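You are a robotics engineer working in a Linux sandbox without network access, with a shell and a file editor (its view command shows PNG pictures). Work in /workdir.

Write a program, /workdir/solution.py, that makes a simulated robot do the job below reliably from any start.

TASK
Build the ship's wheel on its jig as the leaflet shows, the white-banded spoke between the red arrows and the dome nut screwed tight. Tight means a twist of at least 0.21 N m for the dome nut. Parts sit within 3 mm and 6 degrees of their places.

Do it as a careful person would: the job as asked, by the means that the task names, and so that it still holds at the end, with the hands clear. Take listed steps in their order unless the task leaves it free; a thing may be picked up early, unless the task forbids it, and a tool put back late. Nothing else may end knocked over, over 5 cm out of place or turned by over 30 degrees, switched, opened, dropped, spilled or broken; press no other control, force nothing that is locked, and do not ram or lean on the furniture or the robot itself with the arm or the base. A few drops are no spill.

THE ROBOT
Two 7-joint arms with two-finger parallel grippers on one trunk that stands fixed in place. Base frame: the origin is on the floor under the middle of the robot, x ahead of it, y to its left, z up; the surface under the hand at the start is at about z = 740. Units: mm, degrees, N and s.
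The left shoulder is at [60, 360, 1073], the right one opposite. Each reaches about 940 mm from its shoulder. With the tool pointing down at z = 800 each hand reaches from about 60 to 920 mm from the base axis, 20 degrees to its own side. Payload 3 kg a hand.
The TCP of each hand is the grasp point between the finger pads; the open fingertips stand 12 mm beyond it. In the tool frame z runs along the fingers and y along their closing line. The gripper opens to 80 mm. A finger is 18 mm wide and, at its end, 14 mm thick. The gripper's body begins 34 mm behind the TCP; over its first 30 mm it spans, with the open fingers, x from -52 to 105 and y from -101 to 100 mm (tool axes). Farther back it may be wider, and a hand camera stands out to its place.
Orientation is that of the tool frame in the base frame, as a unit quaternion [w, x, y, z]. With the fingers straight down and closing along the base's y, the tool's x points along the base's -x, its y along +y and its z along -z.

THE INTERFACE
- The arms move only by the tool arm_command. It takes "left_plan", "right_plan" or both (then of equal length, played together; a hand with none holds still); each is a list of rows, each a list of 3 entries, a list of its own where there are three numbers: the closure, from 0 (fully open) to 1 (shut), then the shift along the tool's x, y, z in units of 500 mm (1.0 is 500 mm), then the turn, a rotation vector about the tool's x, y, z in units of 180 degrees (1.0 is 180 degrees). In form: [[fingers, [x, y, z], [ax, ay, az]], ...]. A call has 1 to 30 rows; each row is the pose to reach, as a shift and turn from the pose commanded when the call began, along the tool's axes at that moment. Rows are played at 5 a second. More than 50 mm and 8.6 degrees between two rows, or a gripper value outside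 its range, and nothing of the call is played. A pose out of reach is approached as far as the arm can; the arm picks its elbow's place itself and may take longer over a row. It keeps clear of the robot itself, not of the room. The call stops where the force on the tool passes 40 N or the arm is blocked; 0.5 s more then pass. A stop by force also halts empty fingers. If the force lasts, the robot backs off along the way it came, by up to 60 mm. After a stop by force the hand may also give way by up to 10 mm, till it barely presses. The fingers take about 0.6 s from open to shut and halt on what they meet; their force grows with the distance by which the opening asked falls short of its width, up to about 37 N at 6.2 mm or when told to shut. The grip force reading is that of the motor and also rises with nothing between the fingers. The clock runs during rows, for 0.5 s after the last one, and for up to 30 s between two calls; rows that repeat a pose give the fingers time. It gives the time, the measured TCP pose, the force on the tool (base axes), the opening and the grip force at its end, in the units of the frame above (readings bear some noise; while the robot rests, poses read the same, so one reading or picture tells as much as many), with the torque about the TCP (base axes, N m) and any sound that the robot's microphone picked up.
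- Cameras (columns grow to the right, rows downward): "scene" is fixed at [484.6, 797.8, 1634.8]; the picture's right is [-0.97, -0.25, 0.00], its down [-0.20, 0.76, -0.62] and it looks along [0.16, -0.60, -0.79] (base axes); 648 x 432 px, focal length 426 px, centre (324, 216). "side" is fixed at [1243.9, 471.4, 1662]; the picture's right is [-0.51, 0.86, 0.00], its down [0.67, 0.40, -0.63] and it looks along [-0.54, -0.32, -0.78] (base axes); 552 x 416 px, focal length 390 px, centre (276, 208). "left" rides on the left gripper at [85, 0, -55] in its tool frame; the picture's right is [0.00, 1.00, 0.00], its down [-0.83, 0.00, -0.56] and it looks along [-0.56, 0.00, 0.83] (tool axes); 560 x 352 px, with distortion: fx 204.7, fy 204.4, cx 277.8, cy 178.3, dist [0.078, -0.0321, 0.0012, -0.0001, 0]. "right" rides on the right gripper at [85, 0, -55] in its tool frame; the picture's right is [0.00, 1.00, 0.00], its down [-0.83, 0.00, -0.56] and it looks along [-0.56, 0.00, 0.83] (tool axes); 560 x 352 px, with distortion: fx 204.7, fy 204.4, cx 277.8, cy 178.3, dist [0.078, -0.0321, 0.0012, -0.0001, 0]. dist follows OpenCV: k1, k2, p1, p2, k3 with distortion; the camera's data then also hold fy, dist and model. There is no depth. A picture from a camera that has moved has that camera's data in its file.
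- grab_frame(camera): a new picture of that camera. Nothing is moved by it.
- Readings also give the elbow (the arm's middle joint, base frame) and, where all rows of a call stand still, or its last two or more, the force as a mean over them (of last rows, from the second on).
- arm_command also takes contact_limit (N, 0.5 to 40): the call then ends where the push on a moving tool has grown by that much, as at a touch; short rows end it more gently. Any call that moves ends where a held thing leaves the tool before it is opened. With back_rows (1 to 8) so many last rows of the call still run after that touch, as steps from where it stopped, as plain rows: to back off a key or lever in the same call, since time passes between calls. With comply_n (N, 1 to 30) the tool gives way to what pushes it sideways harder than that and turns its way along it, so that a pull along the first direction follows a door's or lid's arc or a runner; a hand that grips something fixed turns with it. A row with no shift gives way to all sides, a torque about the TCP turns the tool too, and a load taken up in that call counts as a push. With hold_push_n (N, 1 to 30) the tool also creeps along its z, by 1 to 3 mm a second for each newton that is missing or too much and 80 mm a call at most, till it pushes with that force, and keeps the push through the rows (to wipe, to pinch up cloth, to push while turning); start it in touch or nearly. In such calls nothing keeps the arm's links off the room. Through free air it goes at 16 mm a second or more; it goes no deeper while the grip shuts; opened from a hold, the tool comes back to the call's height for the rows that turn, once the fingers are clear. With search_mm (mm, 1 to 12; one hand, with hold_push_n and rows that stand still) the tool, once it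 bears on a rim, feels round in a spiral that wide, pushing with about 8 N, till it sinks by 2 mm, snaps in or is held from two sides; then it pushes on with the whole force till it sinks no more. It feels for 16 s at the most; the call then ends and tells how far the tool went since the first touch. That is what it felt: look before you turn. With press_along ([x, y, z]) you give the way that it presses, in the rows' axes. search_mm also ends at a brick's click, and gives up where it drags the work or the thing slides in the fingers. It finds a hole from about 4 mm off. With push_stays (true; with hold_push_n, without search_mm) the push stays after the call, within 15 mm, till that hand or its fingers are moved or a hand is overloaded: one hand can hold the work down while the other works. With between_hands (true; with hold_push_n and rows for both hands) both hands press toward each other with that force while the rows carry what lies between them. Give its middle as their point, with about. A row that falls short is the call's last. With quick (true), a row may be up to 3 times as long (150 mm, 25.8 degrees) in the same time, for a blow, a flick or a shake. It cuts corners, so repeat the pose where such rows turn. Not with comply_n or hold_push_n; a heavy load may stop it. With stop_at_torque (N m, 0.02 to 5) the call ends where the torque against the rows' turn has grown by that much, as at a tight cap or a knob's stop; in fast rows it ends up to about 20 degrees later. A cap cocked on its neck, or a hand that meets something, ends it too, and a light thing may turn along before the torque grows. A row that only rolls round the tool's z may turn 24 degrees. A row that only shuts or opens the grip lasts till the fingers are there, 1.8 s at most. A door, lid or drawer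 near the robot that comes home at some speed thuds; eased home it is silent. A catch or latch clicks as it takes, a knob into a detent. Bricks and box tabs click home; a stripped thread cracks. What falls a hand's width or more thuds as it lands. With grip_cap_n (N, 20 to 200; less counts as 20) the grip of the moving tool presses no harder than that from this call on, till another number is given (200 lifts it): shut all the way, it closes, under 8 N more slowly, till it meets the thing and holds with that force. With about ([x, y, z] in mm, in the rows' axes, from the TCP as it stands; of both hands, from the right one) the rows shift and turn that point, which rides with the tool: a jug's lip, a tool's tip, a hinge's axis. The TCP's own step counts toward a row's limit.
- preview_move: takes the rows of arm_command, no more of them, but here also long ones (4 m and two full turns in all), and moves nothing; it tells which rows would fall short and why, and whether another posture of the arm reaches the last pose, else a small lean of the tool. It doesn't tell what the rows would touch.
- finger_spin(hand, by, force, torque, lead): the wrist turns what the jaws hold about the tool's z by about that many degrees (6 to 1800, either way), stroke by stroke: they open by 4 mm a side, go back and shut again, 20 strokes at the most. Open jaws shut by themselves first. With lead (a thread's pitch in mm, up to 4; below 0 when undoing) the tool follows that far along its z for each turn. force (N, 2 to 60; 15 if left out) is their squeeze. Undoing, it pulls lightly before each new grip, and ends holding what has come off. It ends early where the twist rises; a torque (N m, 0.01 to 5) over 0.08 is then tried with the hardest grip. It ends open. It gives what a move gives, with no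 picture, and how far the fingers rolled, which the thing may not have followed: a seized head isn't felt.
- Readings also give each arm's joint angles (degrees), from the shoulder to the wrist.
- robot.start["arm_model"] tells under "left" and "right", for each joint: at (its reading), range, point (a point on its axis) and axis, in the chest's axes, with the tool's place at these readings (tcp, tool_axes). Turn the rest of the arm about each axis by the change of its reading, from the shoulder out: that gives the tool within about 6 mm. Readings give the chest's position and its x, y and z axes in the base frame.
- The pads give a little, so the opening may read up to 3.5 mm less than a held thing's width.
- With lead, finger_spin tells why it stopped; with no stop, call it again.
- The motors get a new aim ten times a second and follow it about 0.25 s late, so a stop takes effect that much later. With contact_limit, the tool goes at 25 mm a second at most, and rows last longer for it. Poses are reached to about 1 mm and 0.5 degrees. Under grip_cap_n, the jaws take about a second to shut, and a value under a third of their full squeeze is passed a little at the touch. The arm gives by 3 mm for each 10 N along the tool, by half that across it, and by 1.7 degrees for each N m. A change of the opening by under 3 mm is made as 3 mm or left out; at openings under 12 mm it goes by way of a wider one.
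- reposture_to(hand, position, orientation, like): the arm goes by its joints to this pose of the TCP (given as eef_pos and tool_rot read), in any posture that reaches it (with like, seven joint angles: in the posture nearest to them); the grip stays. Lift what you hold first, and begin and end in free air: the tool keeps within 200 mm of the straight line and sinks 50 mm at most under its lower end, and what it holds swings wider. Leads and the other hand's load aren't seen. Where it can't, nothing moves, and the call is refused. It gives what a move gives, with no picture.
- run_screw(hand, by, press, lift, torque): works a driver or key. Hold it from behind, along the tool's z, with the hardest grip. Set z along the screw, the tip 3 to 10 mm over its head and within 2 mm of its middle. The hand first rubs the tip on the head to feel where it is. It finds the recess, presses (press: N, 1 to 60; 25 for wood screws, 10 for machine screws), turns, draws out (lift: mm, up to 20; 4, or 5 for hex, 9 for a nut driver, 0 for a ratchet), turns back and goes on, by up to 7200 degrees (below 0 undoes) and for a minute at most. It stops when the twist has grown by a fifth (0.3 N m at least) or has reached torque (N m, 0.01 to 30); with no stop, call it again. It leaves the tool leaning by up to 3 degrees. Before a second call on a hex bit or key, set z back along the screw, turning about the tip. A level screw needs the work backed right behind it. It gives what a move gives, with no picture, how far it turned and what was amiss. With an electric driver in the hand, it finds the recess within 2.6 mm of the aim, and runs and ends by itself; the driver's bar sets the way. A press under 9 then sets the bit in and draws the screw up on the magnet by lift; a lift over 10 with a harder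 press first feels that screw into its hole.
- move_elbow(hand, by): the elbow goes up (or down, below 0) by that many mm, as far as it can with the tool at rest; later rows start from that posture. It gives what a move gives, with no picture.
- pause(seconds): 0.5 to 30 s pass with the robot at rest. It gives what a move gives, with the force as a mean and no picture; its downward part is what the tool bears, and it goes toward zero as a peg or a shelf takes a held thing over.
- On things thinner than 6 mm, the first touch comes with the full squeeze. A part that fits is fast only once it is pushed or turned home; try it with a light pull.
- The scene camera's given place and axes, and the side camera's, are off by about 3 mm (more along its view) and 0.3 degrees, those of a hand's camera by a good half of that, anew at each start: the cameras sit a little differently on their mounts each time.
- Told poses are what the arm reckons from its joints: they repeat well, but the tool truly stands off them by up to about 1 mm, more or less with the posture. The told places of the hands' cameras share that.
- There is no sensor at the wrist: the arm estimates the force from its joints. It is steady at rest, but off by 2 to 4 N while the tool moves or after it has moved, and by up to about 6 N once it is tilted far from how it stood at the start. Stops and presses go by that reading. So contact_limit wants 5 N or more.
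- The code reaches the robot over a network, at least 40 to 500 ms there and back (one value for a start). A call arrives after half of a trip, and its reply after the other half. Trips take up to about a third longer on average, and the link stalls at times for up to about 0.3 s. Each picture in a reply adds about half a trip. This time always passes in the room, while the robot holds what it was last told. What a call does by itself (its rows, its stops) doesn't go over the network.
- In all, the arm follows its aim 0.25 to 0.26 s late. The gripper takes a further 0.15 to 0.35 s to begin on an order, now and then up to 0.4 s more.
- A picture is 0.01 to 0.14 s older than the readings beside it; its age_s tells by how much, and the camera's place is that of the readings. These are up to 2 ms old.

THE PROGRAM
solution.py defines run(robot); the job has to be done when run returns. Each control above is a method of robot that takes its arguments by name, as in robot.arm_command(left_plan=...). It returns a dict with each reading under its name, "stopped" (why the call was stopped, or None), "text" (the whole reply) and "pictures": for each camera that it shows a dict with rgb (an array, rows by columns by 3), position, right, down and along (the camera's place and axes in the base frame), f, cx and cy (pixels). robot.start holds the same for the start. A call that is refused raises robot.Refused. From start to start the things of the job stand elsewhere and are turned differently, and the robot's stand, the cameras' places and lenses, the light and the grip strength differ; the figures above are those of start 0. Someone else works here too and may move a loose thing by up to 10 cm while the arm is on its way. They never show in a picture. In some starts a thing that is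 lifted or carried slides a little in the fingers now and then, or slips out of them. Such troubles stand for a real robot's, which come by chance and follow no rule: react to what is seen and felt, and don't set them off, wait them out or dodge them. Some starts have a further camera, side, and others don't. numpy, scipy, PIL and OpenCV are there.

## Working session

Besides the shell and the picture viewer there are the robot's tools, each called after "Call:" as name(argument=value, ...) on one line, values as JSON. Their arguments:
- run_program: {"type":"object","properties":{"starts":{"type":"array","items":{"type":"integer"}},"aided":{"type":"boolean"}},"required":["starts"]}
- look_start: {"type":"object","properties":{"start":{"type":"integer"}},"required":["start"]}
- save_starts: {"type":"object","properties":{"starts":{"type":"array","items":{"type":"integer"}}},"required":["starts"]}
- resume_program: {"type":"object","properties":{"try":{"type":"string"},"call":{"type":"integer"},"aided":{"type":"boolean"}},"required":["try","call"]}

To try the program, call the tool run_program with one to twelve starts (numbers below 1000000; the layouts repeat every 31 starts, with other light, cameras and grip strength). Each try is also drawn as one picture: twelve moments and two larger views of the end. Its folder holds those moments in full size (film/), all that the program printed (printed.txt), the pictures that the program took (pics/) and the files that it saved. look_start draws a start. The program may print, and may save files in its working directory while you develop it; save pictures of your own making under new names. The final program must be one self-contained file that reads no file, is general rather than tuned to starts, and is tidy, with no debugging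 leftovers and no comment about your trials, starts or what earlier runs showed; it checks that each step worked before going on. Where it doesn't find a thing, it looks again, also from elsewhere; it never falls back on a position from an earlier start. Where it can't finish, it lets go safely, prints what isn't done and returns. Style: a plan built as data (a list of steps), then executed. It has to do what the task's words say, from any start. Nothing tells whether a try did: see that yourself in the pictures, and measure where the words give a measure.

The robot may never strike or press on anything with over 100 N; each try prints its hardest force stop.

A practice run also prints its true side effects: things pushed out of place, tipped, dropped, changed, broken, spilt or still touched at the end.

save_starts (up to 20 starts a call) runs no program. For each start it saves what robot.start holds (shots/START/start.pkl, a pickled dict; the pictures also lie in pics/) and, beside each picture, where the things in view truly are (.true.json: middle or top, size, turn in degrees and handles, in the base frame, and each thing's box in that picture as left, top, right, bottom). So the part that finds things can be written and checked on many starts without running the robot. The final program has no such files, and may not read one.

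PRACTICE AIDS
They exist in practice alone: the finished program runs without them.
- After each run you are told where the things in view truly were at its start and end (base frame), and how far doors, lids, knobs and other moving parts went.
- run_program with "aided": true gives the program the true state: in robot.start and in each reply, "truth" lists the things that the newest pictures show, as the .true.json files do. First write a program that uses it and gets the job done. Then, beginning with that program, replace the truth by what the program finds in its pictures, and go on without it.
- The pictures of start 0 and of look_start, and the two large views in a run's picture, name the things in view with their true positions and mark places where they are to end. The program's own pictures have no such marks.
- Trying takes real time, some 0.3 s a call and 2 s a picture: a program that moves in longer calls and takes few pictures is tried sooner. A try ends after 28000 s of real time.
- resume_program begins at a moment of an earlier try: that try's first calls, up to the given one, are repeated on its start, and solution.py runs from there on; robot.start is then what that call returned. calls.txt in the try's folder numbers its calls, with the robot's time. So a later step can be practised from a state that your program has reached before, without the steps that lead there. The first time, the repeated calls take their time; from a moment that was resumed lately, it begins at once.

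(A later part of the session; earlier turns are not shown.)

```bash
cd /workdir && cat src/h_scene.py
```

```text
# ---------------------------------------------------------------------------------------------
# The plan

@dataclass(frozen=True, eq=False)
class Step:
    action: str          # "seat", "start", "tighten" or "check"
    kind: Kind = None
    angle: float = 0.0   # of its seat, anticlockwise from the red arrows

    def __str__(self):
        place = f" at {self.angle:g} degrees" if self.kind and self.kind.stuff == "wood" else ""
        return f"{self.action} the {self.kind.name if self.kind else 'wheel'}{place}"


PLAN = [
    Step("seat", HUB),
    Step("seat", KING, 0),
    *(Step("seat", SPOKE, angle) for angle in (90, 180, 270)),
    *(Step("seat", SPOKE, angle) for angle in (45, 135, 225, 315)),
    *(Step("seat", SEGMENT, angle) for angle in (22.5, 112.5, 202.5, 292.5)),
    *(Step("seat", SEGMENT, angle) for angle in (67.5, 157.5, 247.5, 337.5)),
    Step("check"),
    Step("seat", CAP),
    Step("start", NUT),
    Step("tighten", NUT),
    Step("check"),
]


# ---------------------------------------------------------------------------------------------
# What is known of the table

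SURVEY_HEIGHT = TABLE_HEIGHT + 220
SEAT_HEIGHTS = {HUB: 0.0, CAP: 16.5, NUT: 40.0}
THREAD_LEFT = 5.5   # by which the nut may stand over its seat once it is started

# Views over the table, as (x, y, turn) from the middle of the jig
SURVEY = {"left": [(-60, 400, -100), (-130, 310, 0), (70, 310, 0)],
          "right": [(70, -260, 0), (-130, -220, 0), (-80, -430, 100), (60, -450, 0)]}

# Where a lost part is looked for, from where it was last
SEARCH = [(0, 0), (30, -30), (0, 170), (0, -170), (-150, 85), (-150, -85), (150, 85), (150, -85)]


def nearest_alike(kind, seat, pose):
    """The seat, turned as near to the pose as makes no difference to the part."""
    turn = yaw_of(pose) - yaw_of(seat)
    return seat @ frame(yaw=turn - (wrap(turn, kind.period) if kind.period else 0))


def settled(kind, pose):
    """A measured pose, exactly flat if the part lies so. Wood is the same either way up: its top is
    the face that points up or else away from the robot."""
    if kind.stuff == "wood" and pose[2, 2] + 0.2 * pose[0, 2] < 0:
        pose = pose @ frame(roll=180)
    points = core_points(kind.shape)
    for floor in (TABLE_HEIGHT, TABLE_HEIGHT + JIG_THICKNESS):
        flat = frame((*pose[:2, 3], floor + kind.rest), yaw_of(pose))
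        if np.linalg.norm(carry(flat, points) - carry(pose, points), axis=1).max() < 2.5:
            return flat
    return pose


class Scene:
    def __init__(self, robot):
        self.robot = robot
        self.arms = [Arm(robot, "left"), Arm(robot, "right")]
        self.jig = self.leaflet = None
        self.area = None    # an outline that is known to lie on the table
        self.loose = []     # parts that lie about, where their poses tell
        self.lost = []      # parts that are no longer where their poses tell
        self.seated = {}    # parts by the step that placed them
        self.surveys = 0

    def things(self, but=None):
        return [thing for thing in (self.jig, self.leaflet, *self.seated.values(), *self.loose)
                if thing and thing is not but]

    def depth_in_area(self, place):
        return cv2.pointPolygonTest(self.area, (float(place[0]), float(place[1])), True)

    def from_middle(self, points):
        return np.linalg.norm(points[..., :2] - self.jig.pose[:2, 3], axis=-1)

    def lose(self, part):
        self.loose = [other for other in self.loose if other is not part]
        self.seated = {step: other for step, other in self.seated.items() if other is not part}
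        self.lost.append(part)

    # Looking

    def use(self, arm):
        """Only one arm is over the table at a time."""
        for other in self.arms:
            if other is not arm and np.linalg.norm((other.pose - other.home)[:3, 3]) > 20:
                other.travel(other.home)

    def view_from(self, arm, place, yaw):
        self.use(arm)
        arm.travel(arm.in_free_air(frame(place, yaw) @ DOWN))
        return arm.look()

    def views_round(self, place):
        """Views of a place from three sides, by the nearer arm."""
        arm = min(self.arms, key=lambda arm: np.linalg.norm(place - arm.shoulder[:2]))
        return [self.align(self.view_from(arm, (*place, TRAVEL_HEIGHT), arm.bearing(place) + arm.side * roll))
                for roll in (75, -45, -165)]

    def align(self, view, others=()):
        """Correct the camera's place by the jig, if the view shows that well."""
        view.told.sigma[:] = (0.7, 0.7, 0.7, 0.1, 0.1, 0.1)
        share = fit([view], [self.jig], [*self.things(self.jig), *others], (2, *FINE))[0]
        view.told.sigma[:] = 0
        view.told.twist *= share > 0.4
        log("  sight", round(share, 2), view.told.twist)
        return view

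    def sight(self, arm, others=()):
        """A picture at the jig, by which the arm's reckoning is corrected."""
        view = self.align(arm.look(), others)
        arm.error = view.told.pose @ inverse(view.told.prior)
        return view

    def locate_jig(self):
        fixed = [View(self.robot.grab_frame(camera="scene")["pictures"]["scene"])]
        for arm, place in zip(self.arms * 2, ((450, 100), (450, -100), (450, 300), (450, -300))):
            view = self.view_from(arm, (*place, TABLE_HEIGHT + 280), 0)
            jig = find_jig([view], (200, -600), (1050, 700)) or find_jig([view] + fixed, (200, -600), (1050, 700))
            if jig:
                self.jig = Body(frame((*jig.pose[:2, 3], TABLE_HEIGHT + JIG_THICKNESS), yaw_of(jig.pose)), shape=JIG)
                return view
        raise Trouble("the jig was not found")

    def calibrate(self, arm):
        """Four views round the jig tell how the hand's camera sits on its mount."""
        views = [self.view_from(arm, (*self.jig.pose[:2, 3], TRAVEL_HEIGHT), arm.side * yaw)
                 for yaw in (45, -45, -135, -205)]
        arm.mount.sigma[:] = (2, 2, 2, 0.3, 0.3, 0.3)
        jig = Body(self.jig.pose, (3, 3, 0, 0, 0, 1), JIG)
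        share = fit(views, [jig])[0]
        arm.mount.sigma[:] = 0
        log("calibrated", arm.name, to_twist(jig.pose), arm.mount.twist, share)
        if share < 0.5:
            raise Trouble("the jig could not be measured")
        self.jig = Body(jig.pose, shape=JIG)
        return views

    def overview(self, arm):
        """Views of the arm's side of the table, from somewhat other places each time."""
        x, y = self.jig.pose[:2, 3] + ((0, 0), (-50, 50), (-20, -40))[self.surveys % 3]
        return [self.view_from(arm, (x + dx, y + dy, SURVEY_HEIGHT), yaw) for dx, dy, yaw in SURVEY[arm.name]]

    def survey(self):
        """Find the jig and all that lies round it."""
        first, views = self.locate_jig(), []
        for arm in self.arms:
            own = self.calibrate(arm) + self.overview(arm)
            arm.table = table_tint(own)
            for view in own:
                view.table = arm.table
            views += own
        for arm in self.arms:   # a wall may stand just past the table's end
            arm.room = max(arm.room, *(arm.side * table_ends(views, self.jig.pose[:2, 3]) + 15))
            log("room", arm.name, arm.room)
        self.take_stock([first] + views)

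    def survey_again(self):
        """Look over the whole table anew; what is not on it is then looked for on the jig."""
        self.take_stock([view for arm in self.arms for view in self.overview(arm)]
                        + self.views_round(self.jig.pose[:2, 3]))
        self.lost += [Part(kind, self.jig.pose) for kind in self.missing().elements()]

    def missing(self):
        return (Counter(step.kind for step in PLAN if step.action in ("seat", "start"))
                - Counter(part.kind for part in (*self.seated.values(), *self.loose)))

    def take_stock(self, views):
        """Replace what is known of the loose parts by what the views show."""
        self.surveys += 1
        self.leaflet = self.leaflet or find_leaflet(views, self.jig)
        for arm in self.arms:
            arm.leaflet = self.leaflet
        middle, self.loose = self.jig.pose[:2, 3], []
        standing = Relief(self.things(), 1)
        for part in find_parts(views, middle + (-290, -660), middle + (340, 620)):
            if part.kind in self.missing() and standing.under(part.pose[:3, 3]) == TABLE_HEIGHT:
                self.loose.append(part)
        places = [thing.pose[:2, 3] for thing in self.things()] + ([] if self.area is None else list(self.area[:, 0]))
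        self.area = cv2.convexHull(np.float32(places))
        log("stock", [(p.kind.name[:3], *p.pose[:2, 3].round().astype(int).tolist()) for p in self.loose], "missing", {k.name: n for k, n in self.missing().items()})

    def find_lost(self):
        """Look for each lost part, first where it was last and then round about."""
        while self.lost:
            part = self.lost[0]
            likely = [part.pose]
            if part.kind in SEAT_HEIGHTS:
                likely += [self.jig.pose @ frame((0, 0, SEAT_HEIGHTS[part.kind] + up)) @ twin
                           for up in (0, 5, 10) for twin in part.kind.twins]
            for offset in SEARCH:
                place = part.pose[:2, 3] + offset
                if any(offset) and self.depth_in_area(place) < -90:
                    continue
                views = self.views_round(place)
                pose, score = find_fallen(views, part.kind, place, self.things(), likely)
                log(" search", part.kind.name, place, None if pose is None else to_twist(settled(part.kind, pose)), round(score, 2))
                if score > 0.55:
                    part.pose = settled(part.kind, square_up(views, pose) if part.kind is HUB else pose)
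                    self.loose.append(part)
                    self.recheck(views)
                    break
            self.lost.remove(part)

    def recheck(self, views):
        """Measure the known parts that the views show well, in case they were moved."""
        steps = {part: step for step, part in self.seated.items()}
        for part in self.loose + list(steps):
            others, core = self.things(part), carry(part.pose, core_points(part.shape))
            near = [view for view in views
                    if apart(view.pose, part.pose) < 230 and view.shows(core, others).mean() > 0.5]
            if len(near) < 2:
                continue
            pose, score = measure(near, part.kind, part.pose, (3, 3, 3, 4, 4, 4), others)
            log("   recheck", part.kind.name, steps[part].angle if part in steps else "loose", self.misfit(steps[part], pose) if part in steps else to_twist(inverse(part.pose) @ pose), round(score, 2))
            if score < 0.3 or part in steps and score > 0.55 and not self.in_place(steps[part], pose):
                log("MOVED", part.kind.name)
                self.lose(part)
            elif score > 0.55 and part not in steps:
                part.pose = settled(part.kind, pose)

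    def refresh(self, view, part, others=()):
        """Measure a seated part again."""
        play = (0.15, 0.15, 0, 0, 0, 0.7) if part.kind is HUB else (0.5, 0.5, 0, 0, 0, 0.4)
        pose, score = measure([view], part.kind, part.pose, play, [*self.things(part), *others], FINE)
        log("   refresh", part.kind.name, to_twist(inverse(part.pose) @ pose)[[0, 1, 5]], round(score, 2))
        if score > 0.6:
            part.pose = pose

    # Seats

    def neighbours(self, step):
        """The seated parts that decide where this one has to go."""
        if step.kind is SEGMENT:
            return [part for turn in (-22.5, 22.5) for other, part in self.seated.items()
                    if other.kind in SPOKES and abs(wrap(other.angle - step.angle - turn)) < 1]
        return [part for other, part in self.seated.items() if other.kind is HUB and step.kind in SPOKES]

    def nominal_seat(self, step):
        if step.kind in SEAT_HEIGHTS:
            return self.jig.pose @ frame((0, 0, SEAT_HEIGHTS[step.kind]))
        return self.jig.pose @ on_rim(step.angle) @ frame((0, 0, step.kind.rest))

    def seat(self, step):
        """The seat as the parts round it really lie."""
        seat, near = self.nominal_seat(step), self.neighbours(step)
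        if step.kind in SPOKES and near:
            hub = near[0].pose
            slot = hub @ frame(yaw=45 * round((yaw_of(seat) - yaw_of(hub)) / 45))
            inner, outer = carry(slot, (31, 0, 0))[:2], carry(seat, (21, 0, 0))[:2]
            return frame((*(outer - 21.3 * unit(outer - inner)), seat[2, 3]), heading(outer - inner))
        if len(near) == 2:
            first, second = (part.pose[:2, 3] for part in near)
            chord = frame((*(first + second) / 2, seat[2, 3]), heading(second - first) - 90)
            return chord @ frame((RIM_RADIUS * (1 - math.cos(math.radians(22.5))), 0, 0))
        return seat

    def misfit(self, step, pose):
        return to_twist(inverse(nearest_alike(step.kind, self.nominal_seat(step), pose)) @ pose)

    def in_place(self, step, pose):
        misfit = self.misfit(step, pose)
        if step.action == "start":
            misfit[2] = max(misfit[2] - THREAD_LEFT, 0)
        return np.linalg.norm(misfit[:3]) < 3 and np.linalg.norm(misfit[3:]) < 5.5
```

```bash
cd /workdir && cat src/i_job.py
```

```text
# ---------------------------------------------------------------------------------------------
# Carrying out the plan

ATTEMPTS = 20
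LOOK_HEIGHT = 65.0
TOUCH = 6.0
TWIST = 0.3
SHOVE_HEIGHT = 34.0

# Ways in which a part may have slid in the fingers, in the tool's axes
SLIDES = [frame((0, 0, 7)), frame((7, 0, 0)), frame((-7, 0, 0)), frame(pitch=9), frame(pitch=-9)]


class Job(Scene):
    def __init__(self, robot):
        super().__init__(robot)
        self.passed = set()   # steps done that place no part

    def undone(self):
        return [step for step in PLAN if step not in self.seated and step not in self.passed]

    def build(self):
        attempts = Counter()
        while self.undone():
            step = self.undone()[0]
            attempts[step] += 1
            if attempts[step] > ATTEMPTS:
                return
            log("STEP", step)
            try:
                self.free_hands()
                if self.area is None:
                    self.survey()
                self.find_lost()
                if step is self.undone()[0]:
                    self.attempt(step)
            except (Trouble, self.robot.Refused) as trouble:
                log("TROUBLE", trouble)
                print(f"{step}: {trouble}")

    def finish(self):
        for _ in range(4):
            try:
                self.free_hands()
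                self.use(None)
                return
            except (Trouble, self.robot.Refused) as trouble:
                log("TROUBLE", trouble)
                print(f"clearing the hands: {trouble}")

    def attempt(self, step):
        {"seat": self.fit_part, "start": self.fit_part, "tighten": self.tighten, "check": self.check}[step.action](step)

    def check(self, step):
        self.recheck(self.views_round(self.jig.pose[:2, 3]))
        if not self.lost:
            self.passed.add(step)

    def fit_part(self, step):
        """Take a part to its seat, or do what has to come first: clear the seat, or lay the part better."""
        part = self.choose(step)
        if self.in_place(step, part.pose):
            return self.accept(step, part)
        if step.kind in (HUB, *SPOKES) and any(other.kind is CAP for other in self.seated):
            raise Trouble("its seat lies under the cap")
        hindrance = self.in_the_way(step, part)
        way = self.take(hindrance) if hindrance else self.take(part, self.seat(step))
        if not way.final:
            return
        arm = way.arm
        self.insert(step, way)
        if step.action == "start":
            arm.spin(720, TWIST)
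        self.let_go(arm)
        self.confirm(step, part, arm)
        self.accept(step, part)

    def tighten(self, step):
        """Run the nut down till it stands the twist twice in a row, and see that it is down."""
        nut = next(part for part in self.seated.values() if part.kind is NUT)
        way = direct_way(self.arms, nut, nut.pose, self.things(nut))
        if way.cost == math.inf:
            self.lose(nut)
            raise Trouble("there is no way to the dome nut")
        self.inspect(nut, way)
        self.reach(nut, way)
        firm = any(way.arm.spin(1800, TWIST) and way.arm.spin(90, TWIST) for _ in range(3))
        nut.pose = nearest_alike(NUT, self.seat(step), way.arm.pose @ inverse(way.grip.pose))
        self.confirm(step, nut, way.arm)
        if not firm:
            raise Trouble("the dome nut does not get tight")
        self.passed.add(step)

    # Choosing

    def choose(self, step):
        """The loose part that suits this step best, with an eye on the steps to come."""
        parts = [part for part in self.loose if part.kind is step.kind]
        if not parts:
            self.survey_again()
            raise Trouble(f"no {step.kind.name} was in sight")
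        strays = [part for part in parts if part.pose[2, 3] > TABLE_HEIGHT + part.kind.rest + 3
                  or apart(part.pose, self.jig.pose) < JIG_RADIUS + 20]
        parts = strays or parts
        steps = [other for other in self.undone() if other.kind is step.kind][:len(parts)]
        costs = [[direct_way(self.arms, part, self.seat(other), self.things(part) if other is step else []).cost
                  for part in parts] for other in steps]
        return parts[linear_sum_assignment(np.minimum(costs, 80))[1][0]]

    def in_the_way(self, step, part):
        """Another loose part that lies on the jig or where this one has to go, if there is one."""
        room = Relief([self.jig, Part(step.kind, self.seat(step))], 4)
        return next((other for other in self.loose if other is not part
                     and room.under(carry(other.pose, core_points(other.shape))).max() > TABLE_HEIGHT), None)

    def way_for(self, part, seat, arms):
        """Straight to the seat if that can be done, else by way of a better place on the table.
        With no seat, just to a free place."""
        things, way, placers = self.things(part), Way(math.inf), [None]
        if seat is not None:
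            way = direct_way(arms, part, seat, things)
            placers = [arm for arm in self.arms if way.cost > 70 and any(
                effort(arm, goal @ grip.pose) < math.inf
                for goal, grip in product(alike(part.kind, seat), seating_grips(part.kind)))]
        ways = [way_aside(take, part, self, placer, seat)
                for placer in placers for arm in arms for take in ways_to_take(arm, part, things)]
        way = min([way] + ways, key=lambda other: other.cost + 40 * (not other.final))
        log(" way", None) if way.arm is None else log(" way", way.arm.name, round(way.cost), "final" if way.final else ("relay", way.goal[:2, 3].round(), round(tilt_of(way.goal)), to_twist(way.grip.pose).round(), way.grip.width), part.pose[:2, 3], "lean", round(lean_of(part.pose @ way.grip.pose)), way.arm.posture(part.pose @ way.grip.pose).round()[[3, 5, 6]], way.arm.posture(way.goal @ way.grip.pose).round()[[3, 5, 6]])
        return way

    # Taking and laying down

    def take(self, part, seat=None):
        """Pick the part up; unless it can then go straight to the seat, lay it down at a better place."""
        way = self.way_for(part, seat, self.arms)
        if way.arm:
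            self.inspect(part, way)
            way = self.way_for(part, seat, [way.arm])
        if way.arm:
            self.pick(part, way)
            if not way.final:
                self.lay_down(way.arm, way.goal)
        elif part.kind is NUT and apart(part.pose, self.jig.pose) < RIM_RADIUS:
            self.dig_out(part)
        else:
            self.lose(part)
            raise Trouble(f"there is no way to take the {part.kind.name}")
        return way

    def dig_out(self, nut):
        """One move toward freeing a nut that lies between two spokes, where the fingers have no room:
        push it away from the rim, take the segment out, push it out through the gap."""
        middle = nut.pose @ frame(nut.shape.middle)
        step = min((step for step in PLAN if step.kind is SEGMENT), key=lambda step: apart(self.seat(step), middle))
        outward, segment = self.jig.pose @ frame(yaw=step.angle), self.seated.get(step)
        if segment is None:
            self.shove(nut, carry(outward, (RIM_RADIUS + 8, 0, 0)))
        elif any(ways_to_take(arm, segment, self.things(segment)) for arm in self.arms):
            self.loose.append(self.seated.pop(step))
            self.take(segment)
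        else:
            self.shove(nut, carry(outward, (62, 0, 0)))

    def shove(self, part, target):
        """Push a part that lies on the jig to the target, with the fingertips just over the wheel."""
        middle = carry(part.pose, part.shape.middle)[:2]
        ahead, height = unit(target[:2] - middle), self.jig.pose[2, 3] + SHOVE_HEIGHT
        strokes = [(arm, [frame((*place, height), heading(ahead) + turn) @ DOWN
                          for place in (middle - 28 * ahead, target[:2] - 20 * ahead)])
                   for arm in self.arms for turn in (0, 180)]
        arm, (first, last) = min(strokes, key=lambda stroke: sum(effort(stroke[0], tool) for tool in stroke[1]))
        self.lose(part)
        self.use(arm)
        arm.travel(arm.within_reach(lifted(first, LOOK_HEIGHT)))
        self.sight(arm, [part])
        arm.open_to(8)
        arm.go(lifted(first, 30))
        if not arm.follow([first], stride=3, contact_limit=TOUCH):
            arm.follow([last], stride=3, contact_limit=TOUCH)
        log(" shove", part.pose[:3, 3], target, bool(arm.state["stopped"]), to_twist(inverse(last) @ arm.pose), arm.read("force"))
        part.pose = shifted(part.pose, (arm.pose - first)[:3, 3] * (1, 1, 0))
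        self.back_off(arm)

    def inspect(self, part, way):
        """Measure the part from just above."""
        arm = way.arm
        self.use(arm)
        arm.travel(arm.within_reach(lifted(part.pose @ way.grip.pose, LOOK_HEIGHT)))
        view = arm.look()
        pose, score = measure([view], part.kind, part.pose, (3, 3, 0.7, 0, 0, 4), self.things(part))
        log(" inspect", to_twist(inverse(part.pose) @ pose), round(score, 2))
        if score < 0.5:
            self.lose(part)
            raise Trouble(f"the {part.kind.name} is no longer where it was")
        part.pose = square_up([view], pose) if part.kind is HUB else pose

    def reach(self, part, way):
        """Bring the open fingers down round the part."""
        arm, tool = way.arm, part.pose @ way.grip.pose
        above = arm.within_reach(lifted(tool, LOOK_HEIGHT))
        if np.linalg.norm(to_twist(inverse(arm.pose) @ tool)[3:]) > 25:
            arm.travel(above)
        arm.open_to(way.grip.width + SPARE_OPENING)
        arm.go(above, lifted(tool, 32))
        stopped = arm.follow([tool], stride=5, contact_limit=10)
        log(" down", stopped, to_twist(inverse(tool) @ arm.pose), arm.read("force"), arm.read("finger_gap"))
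        if stopped:
            self.miss(part, way)

    def pick(self, part, way):
        arm = way.arm
        self.reach(part, way)
        if abs(arm.open_to(0) - way.grip.width) > 4.5:
            self.miss(part, way)
        log(" gap", arm.read("finger_gap"), arm.read("grip_force"))
        self.loose.remove(part)
        arm.part, arm.held = part, inverse(way.grip.pose)

    def miss(self, part, way):
        way.arm.failures.append(part.pose @ way.grip.pose)
        self.lose(part)
        raise Trouble(f"the fingers did not get hold of the {part.kind.name}")

    def bring(self, arm, goal):
        path = carrying_path(arm, goal, self)
        log(" path", len(path), [round(pose[2, 3]) for pose in path[::3]])
        arm.go(*path)
        log(" brought", np.round(arm.read("joint angles")), arm.read("finger_gap"))

    def lower(self, arm, pose, stride=1.3):
        """Lower the held part to the pose. Returns how far above it the part was stopped."""
        arm.follow([pose @ inverse(arm.held)], stride=stride, contact_limit=TOUCH)
        log("  lower", "STOP" if arm.state["stopped"] else "", to_twist(inverse(pose) @ arm.pose @ arm.held), arm.read("force"))
        return (arm.pose @ arm.held - pose)[2, 3]

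    def let_go(self, arm):
        """Count the held part as lying where it is now."""
        part, arm.part = arm.part, None
        part.pose = arm.pose @ arm.held
        self.loose.append(part)
        return part

    def back_off(self, arm):
        """Open the fingers just enough, take them up, and then open them wide."""
        if arm.closure == 1 and arm.read("finger_gap") > 6:
            arm.open_to(arm.read("finger_gap") + SPARE_OPENING)
        arm.go(arm.within_reach(lifted(arm.pose, 30)), arm.within_reach(lifted(arm.pose, LOOK_HEIGHT)))
        arm.open_to(FULL_OPENING)

    def lay_down(self, arm, goal):
        self.bring(arm, goal)
        self.lower(arm, shifted(goal, (0, 0, -0.5)), stride=3)
        part = self.let_go(arm)
        self.lose(part)
        if part.kind is SEGMENT and 45 < tilt_of(goal) < TOPPLING + 5:
            arm.open_to(arm.read("finger_gap") + SPARE_OPENING)
            arm.follow([shifted(arm.pose, -35 * unit(goal[:3, 2] * (1, 1, 0)))], stride=4, contact_limit=TOUCH)
        self.back_off(arm)

    def free_hands(self):
        """After an attempt that went wrong: lay down what is still held, and get clear."""
        for arm in self.arms:
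            if arm.part and arm.open_to(0) < 6:
                log("DROPPED", arm.part.kind.name, to_twist(arm.pose @ arm.held), "jig", to_twist(inverse(self.jig.pose) @ arm.pose @ arm.held)[:3])
                self.lose(self.let_go(arm))
            if arm.part:
                part, grip = arm.part, Grip(inverse(arm.held), arm.read("finger_gap"))
                part.pose = arm.pose @ arm.held
                laid = laid_down(part, grip)[1]
                way = Way(math.inf) if laid is None else way_aside(Way(0, arm, grip, laid), part, self)
                self.lay_down(arm, way.goal if way.arm else shifted(part.pose, (0, 0, TABLE_HEIGHT - part.pose[2, 3])))
            if arm.closure > 0:
                self.back_off(arm)

    # Seating

    def measure_held(self, arm, near):
        """Measure how the part sits in the fingers, and the seated parts just before the camera."""
        part, kind = arm.part, arm.part.kind
        part.pose = arm.pose @ arm.held
        view = self.sight(arm, [part])
        tries = []
        for slide in [np.eye(4)] + SLIDES:
            tries.append(measure([view], kind, arm.pose @ slide @ arm.held, (2, 2, 2, 3, 3, 3), self.things()))
            if tries[0][1] > 0.78:
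                break
        part.pose, score = best_of(tries)
        log("  held", to_twist(inverse(arm.pose @ arm.held) @ part.pose), round(score, 2), [round(t[1], 2) for t in tries[:-1]], "slid" if np.linalg.norm(to_twist(inverse(arm.pose @ arm.held) @ part.pose)) > 3.5 else "")
        if score < 0.5:
            raise Trouble(f"the {kind.name} cannot be made out in the fingers")
        arm.held = inverse(arm.pose) @ part.pose
        for other in near:
            if apart(other.pose, view.pose) < 70:
                self.refresh(view, other, [part])

    def enter(self, step, arm, high, low):
        """Line the held part up over its seat at the height `high` and lower it to `low`."""
        for x, y, turn in step.kind.nudges:
            self.measure_held(arm, self.neighbours(step))
            goal = nearest_alike(step.kind, self.seat(step), arm.part.pose) @ frame((x, y, 0), turn)
            arm.go(*(shifted(goal, (0, 0, up)) @ inverse(arm.held) for up in ((arm.part.pose - goal)[2, 3], high)))
            short = self.lower(arm, shifted(goal, (0, 0, low)))
            if short > 2.5 and step.kind.stuff == "brass":
                arm.feel()
                short = (arm.pose @ arm.held - goal)[2, 3] - low
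                log("  FELT", round(short, 1))
            if short < 2.5:
                return
            log("  BLOCKED")
            arm.go(shifted(arm.pose, (0, 0, (goal - arm.pose @ arm.held)[2, 3] + high + 2)))
        raise Trouble(f"the {step.kind.name} does not go in")

    def insert(self, step, way):
        self.bring(way.arm, way.goal)
        for high, low in step.kind.stages:
            self.enter(step, way.arm, high, low)

    def confirm(self, step, part, arm):
        """Back off and look at the part from above; it has to be seen in its place."""
        self.back_off(arm)
        near = self.neighbours(step)
        middle = np.mean([thing.pose[:2, 3] for thing in (part, *near)], axis=0)
        arm.go(arm.within_reach(shifted(arm.pose, (*middle - part.pose[:2, 3], 0))))
        view = self.sight(arm)
        part.pose, score = measure([view], part.kind, part.pose, (1.5, 1.5, 2, 2, 2, 2), self.things(part))
        log(" confirm", self.misfit(step, part.pose), round(score, 2))
        if score < 0.5 or not self.in_place(step, part.pose):
            self.lose(part)
            raise Trouble(f"the {part.kind.name} is not seen in its place")
        part.pose = self.levelled_in(step, part.pose)
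        for other in [part] + near if part.kind.period else []:
            self.refresh(view, other)
        log(" nominal", self.misfit(step, part.pose)[[0, 1, 5]])

    def levelled_in(self, step, pose):
        """A measured pose, made level and as high as its seat; the nut's height is as measured."""
        return frame((*pose[:2, 3], (pose if step.kind is NUT else self.nominal_seat(step))[2, 3]), yaw_of(pose))

    def accept(self, step, part):
        part.pose = self.levelled_in(step, part.pose)
        self.loose.remove(part)
        self.seated[step] = part


def run(robot):
    job = Job(robot)
    job.build()
    job.finish()
    for step in job.undone():
        print(f"not done: {step}")
    log("END", [str(step) for step in job.undone()])
```

```bash
cd /workdir && cat src/b_shape.py src/c_parts.py; ls runs/039_start138; grep -n "801\.\|80[2-9]\.\|81[0-9]\." runs/039_start138/calls.txt | head -20
```

```text
# ---------------------------------------------------------------------------------------------
# Shapes: each body is a loft, an array (ring, corner, xyz) of anticlockwise rings

def prism(outline, low, high):
    return np.array([[(x, y, z) for x, y in outline] for z in (low, high)], float)


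def rectangle(x0, x1, y0, y1):
    return [(x0, y0), (x1, y0), (x1, y1), (x0, y1)]


def lathe(profile, sides):
    """A turned body about z from (height, radius) pairs."""
    a = np.arange(sides) * 2 * np.pi / sides
    return np.array([np.c_[r * np.cos(a), r * np.sin(a), np.full(sides, h)] for h, r in profile])


def along_x(loft):
    return loft[..., [2, 0, 1]]


def ring_of(loft, count, first=0.0):
    return [carry(frame(yaw=first + 360 * k / count), loft) for k in range(count)]


def sections(loft):
    return [loft[k:k + 2] for k in range(len(loft) - 1)]


def face_normals(loft):
    after = np.roll(loft, -1, axis=1)
    side = unit(np.cross(after[1:] - loft[:-1], loft[1:] - after[:-1]))
    return side, unit(np.cross(loft[-1], after[-1]).sum(0))


def loft_edges(loft):
    """Rows of start, end and the normals of the two faces that meet there."""
    side, cap = face_normals(loft)
    caps = np.broadcast_to(cap, (1,) + loft.shape[1:])
    rings = np.stack([loft, np.roll(loft, -1, axis=1), np.r_[-caps, side], np.r_[side, caps]], 2)
    ribs = np.stack([loft[:-1], loft[1:], np.roll(side, 1, axis=1), side], 2)
    return np.r_[rings.reshape(-1, 4, 3), ribs.reshape(-1, 4, 3)]


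class Shape:
    """Points along the edges of a thing, and convex solids that tell what it hides."""

    def __init__(self, lofts, solids, spacing=1.5, counts=None):
        edges = np.concatenate([loft_edges(loft) for loft in lofts])
        length = np.linalg.norm(edges[:, 1] - edges[:, 0], axis=1)
        self.counts = np.maximum(np.round(length / spacing), 1).astype(int) if counts is None else counts
        index = np.repeat(np.arange(len(edges)), self.counts)
        share = np.concatenate([(np.arange(n) + 0.5) / n for n in self.counts])
        start, end, self.normal_a, self.normal_b = edges[index].transpose(1, 0, 2)
        self.points = start + (end - start) * share[:, None]
        self.tangents = unit(end - start)
        self.lengths = (length / self.counts)[index]
        self.creased = (self.normal_a * self.normal_b).sum(1) < math.cos(math.radians(50))
        self.solids = solids
        planes = []
        for solid in solids:
            side, cap = face_normals(solid)
            normals = np.r_[side.reshape(-1, 3), [cap, -cap]]
            through = np.r_[solid[:-1].reshape(-1, 3), solid[[-1, 0], 0]]
            planes.append(np.c_[normals, (normals * through).sum(1)])
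        self.first_plane = np.cumsum([0] + [len(p) for p in planes[:-1]])
        self.planes = np.concatenate(planes)
        self.lows, self.highs = (np.array([end(solid, axis=(0, 1)) for solid in solids]) for end in (np.min, np.max))
        corners = np.concatenate([solid.reshape(-1, 3) for solid in solids])
        self.middle = (corners.min(0) + corners.max(0)) / 2
        self.radius = np.linalg.norm(corners - self.middle, axis=1).max()

    def distance(self, points):
        """About how far the nearest of the points (own axes) lies outside the solids."""
        points = points[np.linalg.norm(points - self.middle, axis=1) < self.radius + 20]
        from_planes = np.maximum.reduceat(points @ self.planes[:, :3].T - self.planes[:, 3], self.first_plane, axis=1)
        from_boxes = np.maximum(self.lows - points[:, None], points[:, None] - self.highs).max(2)
        return float(np.maximum(from_planes, from_boxes).min(initial=20))

    def hides(self, eye, points, margin=-0.25):
        """Which of the points (own axes) lie behind or in the solids, grown by the margin."""
        rays = points - eye
        nearest = np.clip(rays @ (self.middle - eye) / (rays * rays).sum(1), 0, 1)
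        hidden = np.linalg.norm(eye + rays * nearest[:, None] - self.middle, axis=1) < self.radius + 3
        if hidden.any():
            slope = rays[hidden] @ self.planes[:, :3].T
            slope[np.abs(slope) < 1e-9] = 1e-9
            cut = (self.planes[:, 3] + margin - self.planes[:, :3] @ eye) / slope
            enter = np.maximum.reduceat(np.where(slope < 0, cut, 0.0), self.first_plane, axis=1)
            leave = np.minimum.reduceat(np.where(slope > 0, cut, 1.0), self.first_plane, axis=1)
            hidden[hidden] = (np.maximum(enter, 0) < np.minimum(leave, 1)).any(1)
        return hidden


# ---------------------------------------------------------------------------------------------
# The parts of the kit and the robot's fingers

TABLE_HEIGHT = 740.0
JIG_THICKNESS = 12.0
JIG_RADIUS = 157.4
STUD_HEIGHT = 52.0
THREAD_PITCH = 1.5
RIM_RADIUS = 119.6
WHEEL_RADIUS = 195.0
LEAFLET_LEAN = math.tan(math.radians(30))
PIXEL_MIDDLE = 0.5


def jig_shape():
    pegs = []
    for y in (12.0, -12.0):
        peg = np.r_[prism(rectangle(135, 146.7, y - 5, y + 5), 0, 12.2),
                    prism(rectangle(137.3, 144.4, y - 2.7, y + 2.7), 0, 15)[1:]]
        pegs += ring_of(peg, 8)
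    marks = [prism(outline, 0, 0.05) for outline in (
        rectangle(50.3, 100, -5.8, 5.8),
        [(142.3, 22.5), (155, 42), (129.6, 42)], [(142.3, -22.5), (129.6, -42), (155, -42)])]
    post = [prism(rectangle(-6.5, 6.5, -6.5, 6.5), 0, 17.7), lathe([(17.7, 4.7), (STUD_HEIGHT, 4.7)], 16)]
    disc = lathe([(-JIG_THICKNESS, JIG_RADIUS), (0, JIG_RADIUS)], 96)
    return Shape(pegs + marks + post + [disc], pegs + post + [disc[:, ::4]])


def hub_shape():
    spread = math.radians(13.1)
    wedge = [(17.9, 0)] + [(41.8 * math.cos(a), 41.8 * math.sin(a)) for a in np.linspace(-spread, spread, 4)]
    wedges = ring_of(prism(wedge, 4, 15.8), 8, 22.5)
    disc, boss = lathe([(0, 42.2), (4, 42.2)], 48), lathe([(4, 13.65), (35.2, 13.65)], 24)
    return Shape(wedges + [disc, boss, hub_bore()], wedges + [disc[:, ::2], boss])


def hub_bore():
    return prism(rectangle(-6.9, 6.9, -6.9, 6.9), 35.2, 35.25)


def spoke_shape(banded):
    """x runs from the tenon to the handle; the origin is the middle of the notched block."""
    half = [(-14.9, -10.8), (-4.7, -10.8), (-4.7, -5.2), (4.7, -5.2), (4.7, -10.8), (14.9, -10.8)]
    block = prism(half + [(-x, -y) for x, y in half], -10.7, 10.7)
    boxes = [prism(rectangle(*box), -10.7, 10.7)
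             for box in ((-14.9, -4.7, -10.8, 10.8), (-4.7, 4.7, -5.2, 5.2), (4.7, 14.9, -10.8, 10.8))]
    tenon = prism([(-103.9, -4), (-99.9, -5.8), (-73.6, -5.8), (-73.6, 5.8), (-99.9, 5.8), (-103.9, 4)], -5.8, 5.2)
    shaft = [(-73.6, 5.8), (-70.3, 7), (-67.1, 5.4), (-60.8, 5.45), (-46.7, 7.5), (-38.6, 8),
             (-24.7, 5.8), (-21, 8), (-18.1, 6), (-14.9, 6.2)]
    if banded:
        shaft[4:6] = (-52, 6.7), (-51.9, 9.8), (-30.6, 9.8), (-30.5, 6.7)
    handle = [(14.9, 6), (30.1, 6), (33.1, 8.5), (35.6, 6.4), (49.3, 8.4), (59.9, 9.8), (69, 8.3),
              (73.2, 4.6), (75, 0.8)]
    turned = [along_x(lathe(profile, 24)) for profile in (shaft, handle)]
    return Shape([block, tenon] + turned, boxes + [tenon] + [s for t in turned for s in sections(t[:, ::3])])


def segment_shape():
    """x points away from the wheel's middle."""
    half, gap = math.radians(22.5), 11.7
    radial, across = np.array([math.cos(half), math.sin(half)]), np.array([math.sin(half), -math.cos(half)])

    def arc(radius):
        end = half - math.asin(gap / radius)
        return [(radius * math.cos(a) - RIM_RADIUS, radius * math.sin(a)) for a in np.linspace(-end, end, 9)]

    outer, inner = arc(RIM_RADIUS + 12.85), arc(RIM_RADIUS - 12.85)
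    tenon = [tuple(radial * (RIM_RADIUS + r) + across * off - (RIM_RADIUS, 0))
             for r, off in ((3.7, gap), (3.7, 6.6), (-3.7, 6.6), (-3.7, gap))]
    mirrored = [(x, -y) for x, y in tenon[::-1]]
    pieces = [[inner[k], outer[k], outer[k + 2], inner[k + 2]] for k in range(0, 8, 2)] + [tenon, mirrored]
    return Shape([prism(outer + tenon + inner[::-1] + mirrored, -9.7, 9.7)], [prism(p, -9.7, 9.7) for p in pieces])


def cap_shape():
    body = lathe([(0, 43.2), (1.7, 43.2), (5, 18.4), (22.3, 18.3)], 48)
    return Shape([body, lathe([(22.3, 5.4), (22.35, 5.4)], 16)], sections(body[:, ::2]))


def nut_shape():
    hexagon = ring_of(lathe([(0, 16), (13.6, 16)], 6), 1, 30)[0]
    dome = lathe([(13.6, 12.5)] + [(14.5 + 12.2 * math.sin(a), 12.5 * math.cos(a))
                                   for a in np.radians([0, 17, 34, 51, 68, 85])], 24)
    return Shape([hexagon, dome], [hexagon, dome[:, ::2]])


def leaflet_shape():
    """The board and the stand behind it; the origin is the middle of its foot, x points back."""
    outlines = [[(x, 0), (x + 19, 0), (x + 19, (x + 19) / LEAFLET_LEAN), (x, x / LEAFLET_LEAN + 1)]
                for x in range(0, 152, 19)]
    slices = [carry(frame(roll=90), prism(outline, -212, 212)) for outline in outlines]
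    return Shape(slices, slices, spacing=100)


def leaflet_marks():
    """Points on the leaflet's lower pictures and on the blank paper between them."""
    pictures = [(y + 15 * dy, up + 15 * dup) for dy, dup in product((-1, 0, 1), repeat=2)
                for y, up in ((150, 40), (25, 52), (-125, 50), (150, 130), (50, 130), (-50, 130), (-150, 125))]
    paper = [(y, up) for up in (22, 40, 58, 76) for y in (206, 92, 82, -35, -50, -70, -86, -165, -180, -200)]
    paper += [(y, up) for up in (115, 135, 155) for y in (205, 194, 106, 94, 6, -6, -94, -206)]
    return [carry(frame(pitch=30), [(0, y, up) for y, up in points]) for points in (pictures, paper)]


def finger_shape(opening):
    """Both fingers and the front of the gripper's body, in the tool's axes."""
    y = opening / 2
    pad = prism(rectangle(-9, 9, y, y + 14), -12, 12)
    shank = np.array([[(u, v, z) for u, v in rectangle(-w, w, y + near, y + far)]
                      for z, w, near, far in ((-45, 11, 3, 28), (-10, 9, 3, 15))], float)
    bodies = ring_of(pad, 2) + ring_of(shank, 2) + [prism(rectangle(-30, 22, -100, 100), -90, -45)]
    return Shape(bodies, bodies, spacing=20)


def gripper_points(opening):
    """Points on the fingers, the gripper's body, its camera and the wrist, in the tool's axes."""
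    fingers = [(x, side * (opening / 2 + share * thickness), z)
               for side in (-1, 1) for x in (-9, -3, 3, 9) for share in (0, 0.5, 1)
               for z, thickness in ((12, 14), (6, 14), (0, 14), (-7, 15), (-15, 17), (-24, 21))]
    body = [(x, y, z) for x, z in ((-30, -50), (-20, -34), (0, -34), (20, -34), (30, -50))
            for y in np.linspace(-101, 101, 25)]
    fittings = [(x, y, z) for x, z in ((-54, -44), (-42, -44), (75, -58), (84, -51), (92, -46), (101, -58), (110, -70))
                for y in (-18, -9, 0, 9, 18)]
    wrist = lathe([(z, 60) for z in (-120, -180, -240)], 8).reshape(-1, 3)
    return np.r_[fingers, body, fittings, wrist]


@dataclass(frozen=True, eq=False)
class Hold:
    """A place at which a part can be taken, however it lies."""
    pose: np.ndarray   # the fingers close along its y
    width: float
    depths: tuple      # by which the fingertips may pass it
    cost: float = 0.0
    pitches: tuple = tuple(range(0, 360, 15))


@dataclass(frozen=True, eq=False)
class Kind:
    name: str
    shape: Shape
    stuff: str      # "wood" or "brass"
    rest: float     # height of its origin over what it lies on
    period: float   # it fits the same after this turn about its z; 0 if it fits at any turn
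    width: float    # between the fingers, when it is taken to its seat
    ledge: float    # height, from its origin, of what then lies under the fingertips
    aims: list      # poses at which the fingers then take it, closing along y
    stages: list    # heights over its seat: it is lined up at the first of a pair and lowered to the second
    nudges: tuple   # (x, y, turn) by which the aim is varied where it does not go in at once
    holds: list
    lies: list      # (pitch, roll) with which it may come to lie after a fall
    twins: list     # changes of its pose that its colour alone does not tell


def turns(first, step, last=360):
    return [frame(yaw=turn) for turn in range(first, last, step)]


def on_rim(angle):
    return frame(yaw=angle) @ frame((RIM_RADIUS, 0, 0))


def along_rim(angle):
    return inverse(on_rim(0)) @ on_rim(angle)


def spoke_kind(name, banded):
    holds = [Hold(frame(roll=roll), 21.5, (8, 4, 0, -3)) for roll in (0, 90)]
    holds += [Hold(frame((-88, 0, 0), roll=roll), 11.3, (7, 3), 16) for roll in (0, 90)]
    holds += [Hold(frame((x, 0, 0), roll=roll), width, (8, 5.5, 3), cost) for roll in range(0, 180, 10)
              for x, width, cost in ((-41, 19.6 if banded else 15.8, 5), (59, 19.6, 12))]
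    holds += [Hold(frame(yaw=90), 29.8, (-9,), 10, tuple(a for a in range(0, 360, 5) if 30 <= a % 90 <= 60))]
    twins = [end @ frame(roll=roll) for end in (np.eye(4), frame((-29, 0, 0), 180)) for roll in range(0, 180, 30)]
    nudges = tuple((-0.3, -0.37 * turn, turn) for turn in (0, 0, 0.6, -0.6, 1.2, -1.2))
    return Kind(name, spoke_shape(banded), "wood", 11, 360, 21.6, -11, turns(0, 180), [(15, -0.5)], nudges,
                holds, [(0, 0)], twins)


def segment_kind():
    aims = [along_rim(angle) @ turn for angle in (0, 6, -6) for turn in turns(90, 180)]
    holds = [Hold(along_rim(angle) @ frame(yaw=90, roll=roll), 25.7 + abs(roll) / 5, (7, 3, -1),
                  abs(angle) / 2 + abs(roll)) for angle in (0, 6, -6, 12, -12) for roll in (0, 8, -8, 15, -15)]
    holds += [Hold(along_rim(angle) @ frame(roll=90), 19.4, (8, 3, -2), abs(angle) / 2) for angle in (0, 10, -10)]
    twins = [end @ frame(pitch=pitch) for end in (np.eye(4), frame((-3, 0, 0), 180)) for pitch in (0, 25, -25)]
    wider = ((0, 1.4, 0), (0, -1.4, 0), (0, 0, 1.2), (0, 0, -1.2))
    return Kind("segment", segment_shape(), "wood", 10, 360, 25.7, -10, aims, [(25, -0.5)],
                NUDGES[:6] + wider, holds, [(0, 0), (90, 0), (-90, 0)], twins)


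def round_holds(height, width, depths):
    return [Hold(frame((0, 0, height)) @ turn, width, depths) for turn in turns(0, 30, 180)]


def nut_kind():
    holds = [Hold(frame((0, 0, 7), turn), 27.7, (8, 4, 1)) for turn in (30, 90, 150)]
    holds += [Hold(frame((0, 0, 7), turn), 32, (8, 5.5, 3), 8) for turn in (0, 60, 120)]
    holds += [Hold(frame((0, 0, 17), turn), 24.4, (2.8, 1.5), 20, (180,)) for turn in range(0, 180, 15)]
    holds += [Hold(frame((0, 0, 13.3), roll=90), 26.7, (8, 4, 1), 12)]
    return Kind("dome nut", nut_shape(), "brass", 0, 0, 27.7, 0, turns(30, 60), [(17, 8.5)], NUDGES[:6],
                holds, [(0, 0), (45, 0), (90, 0), (125, 0)], turns(0, 20, 60))


NUDGES = ((0, 0, 0), (0, 0, 0), (-0.7, 0, 0), (0.7, 0, 0), (0, 0.7, 0), (0, -0.7, 0),
          (-0.8, 0.8, 0), (0.8, -0.8, 0), (-0.8, -0.8, 0), (0.8, 0.8, 0))

JIG = jig_shape()
LEAFLET = leaflet_shape()
BORE = Shape([hub_bore()], [hub_bore()], spacing=0.8)
SPOKE, KING = SPOKES = spoke_kind("spoke", False), spoke_kind("white-banded spoke", True)
SEGMENT = segment_kind()
HUB = Kind("hub", hub_shape(), "brass", 0, 90, 27.3, 15.8, turns(0, 30), [(56, 24), (21, -0.5)], NUDGES,
           round_holds(27, 27.3, (7, 3, -1)), [(0, 0), (30, 0)], turns(0, 15, 45))
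CAP = Kind("cap", cap_shape(), "brass", 0, 0, 36.8, 5, turns(0, 30), [(40, -0.5)], NUDGES,
           round_holds(14, 36.8, (6, 2, -2)), [(0, 0), (30, 0)], [np.eye(4)])
NUT = nut_kind()


@dataclass(eq=False)
class Part:
    kind: Kind
    pose: np.ndarray

    @property
    def shape(self):
        return self.kind.shape
calls.txt
film
film.png
kept.pkl
log.txt
pics
printed.txt
solution.py
395:395 802.1 s arm_command
396:396 803.5 s arm_command
397:397 806.0 s arm_command
398:398 807.9 s arm_command
399:399 811.5 s arm_command
400:400 813.0 s arm_command
401:401 816.4 s arm_command
402:402 819.7 s arm_command
```

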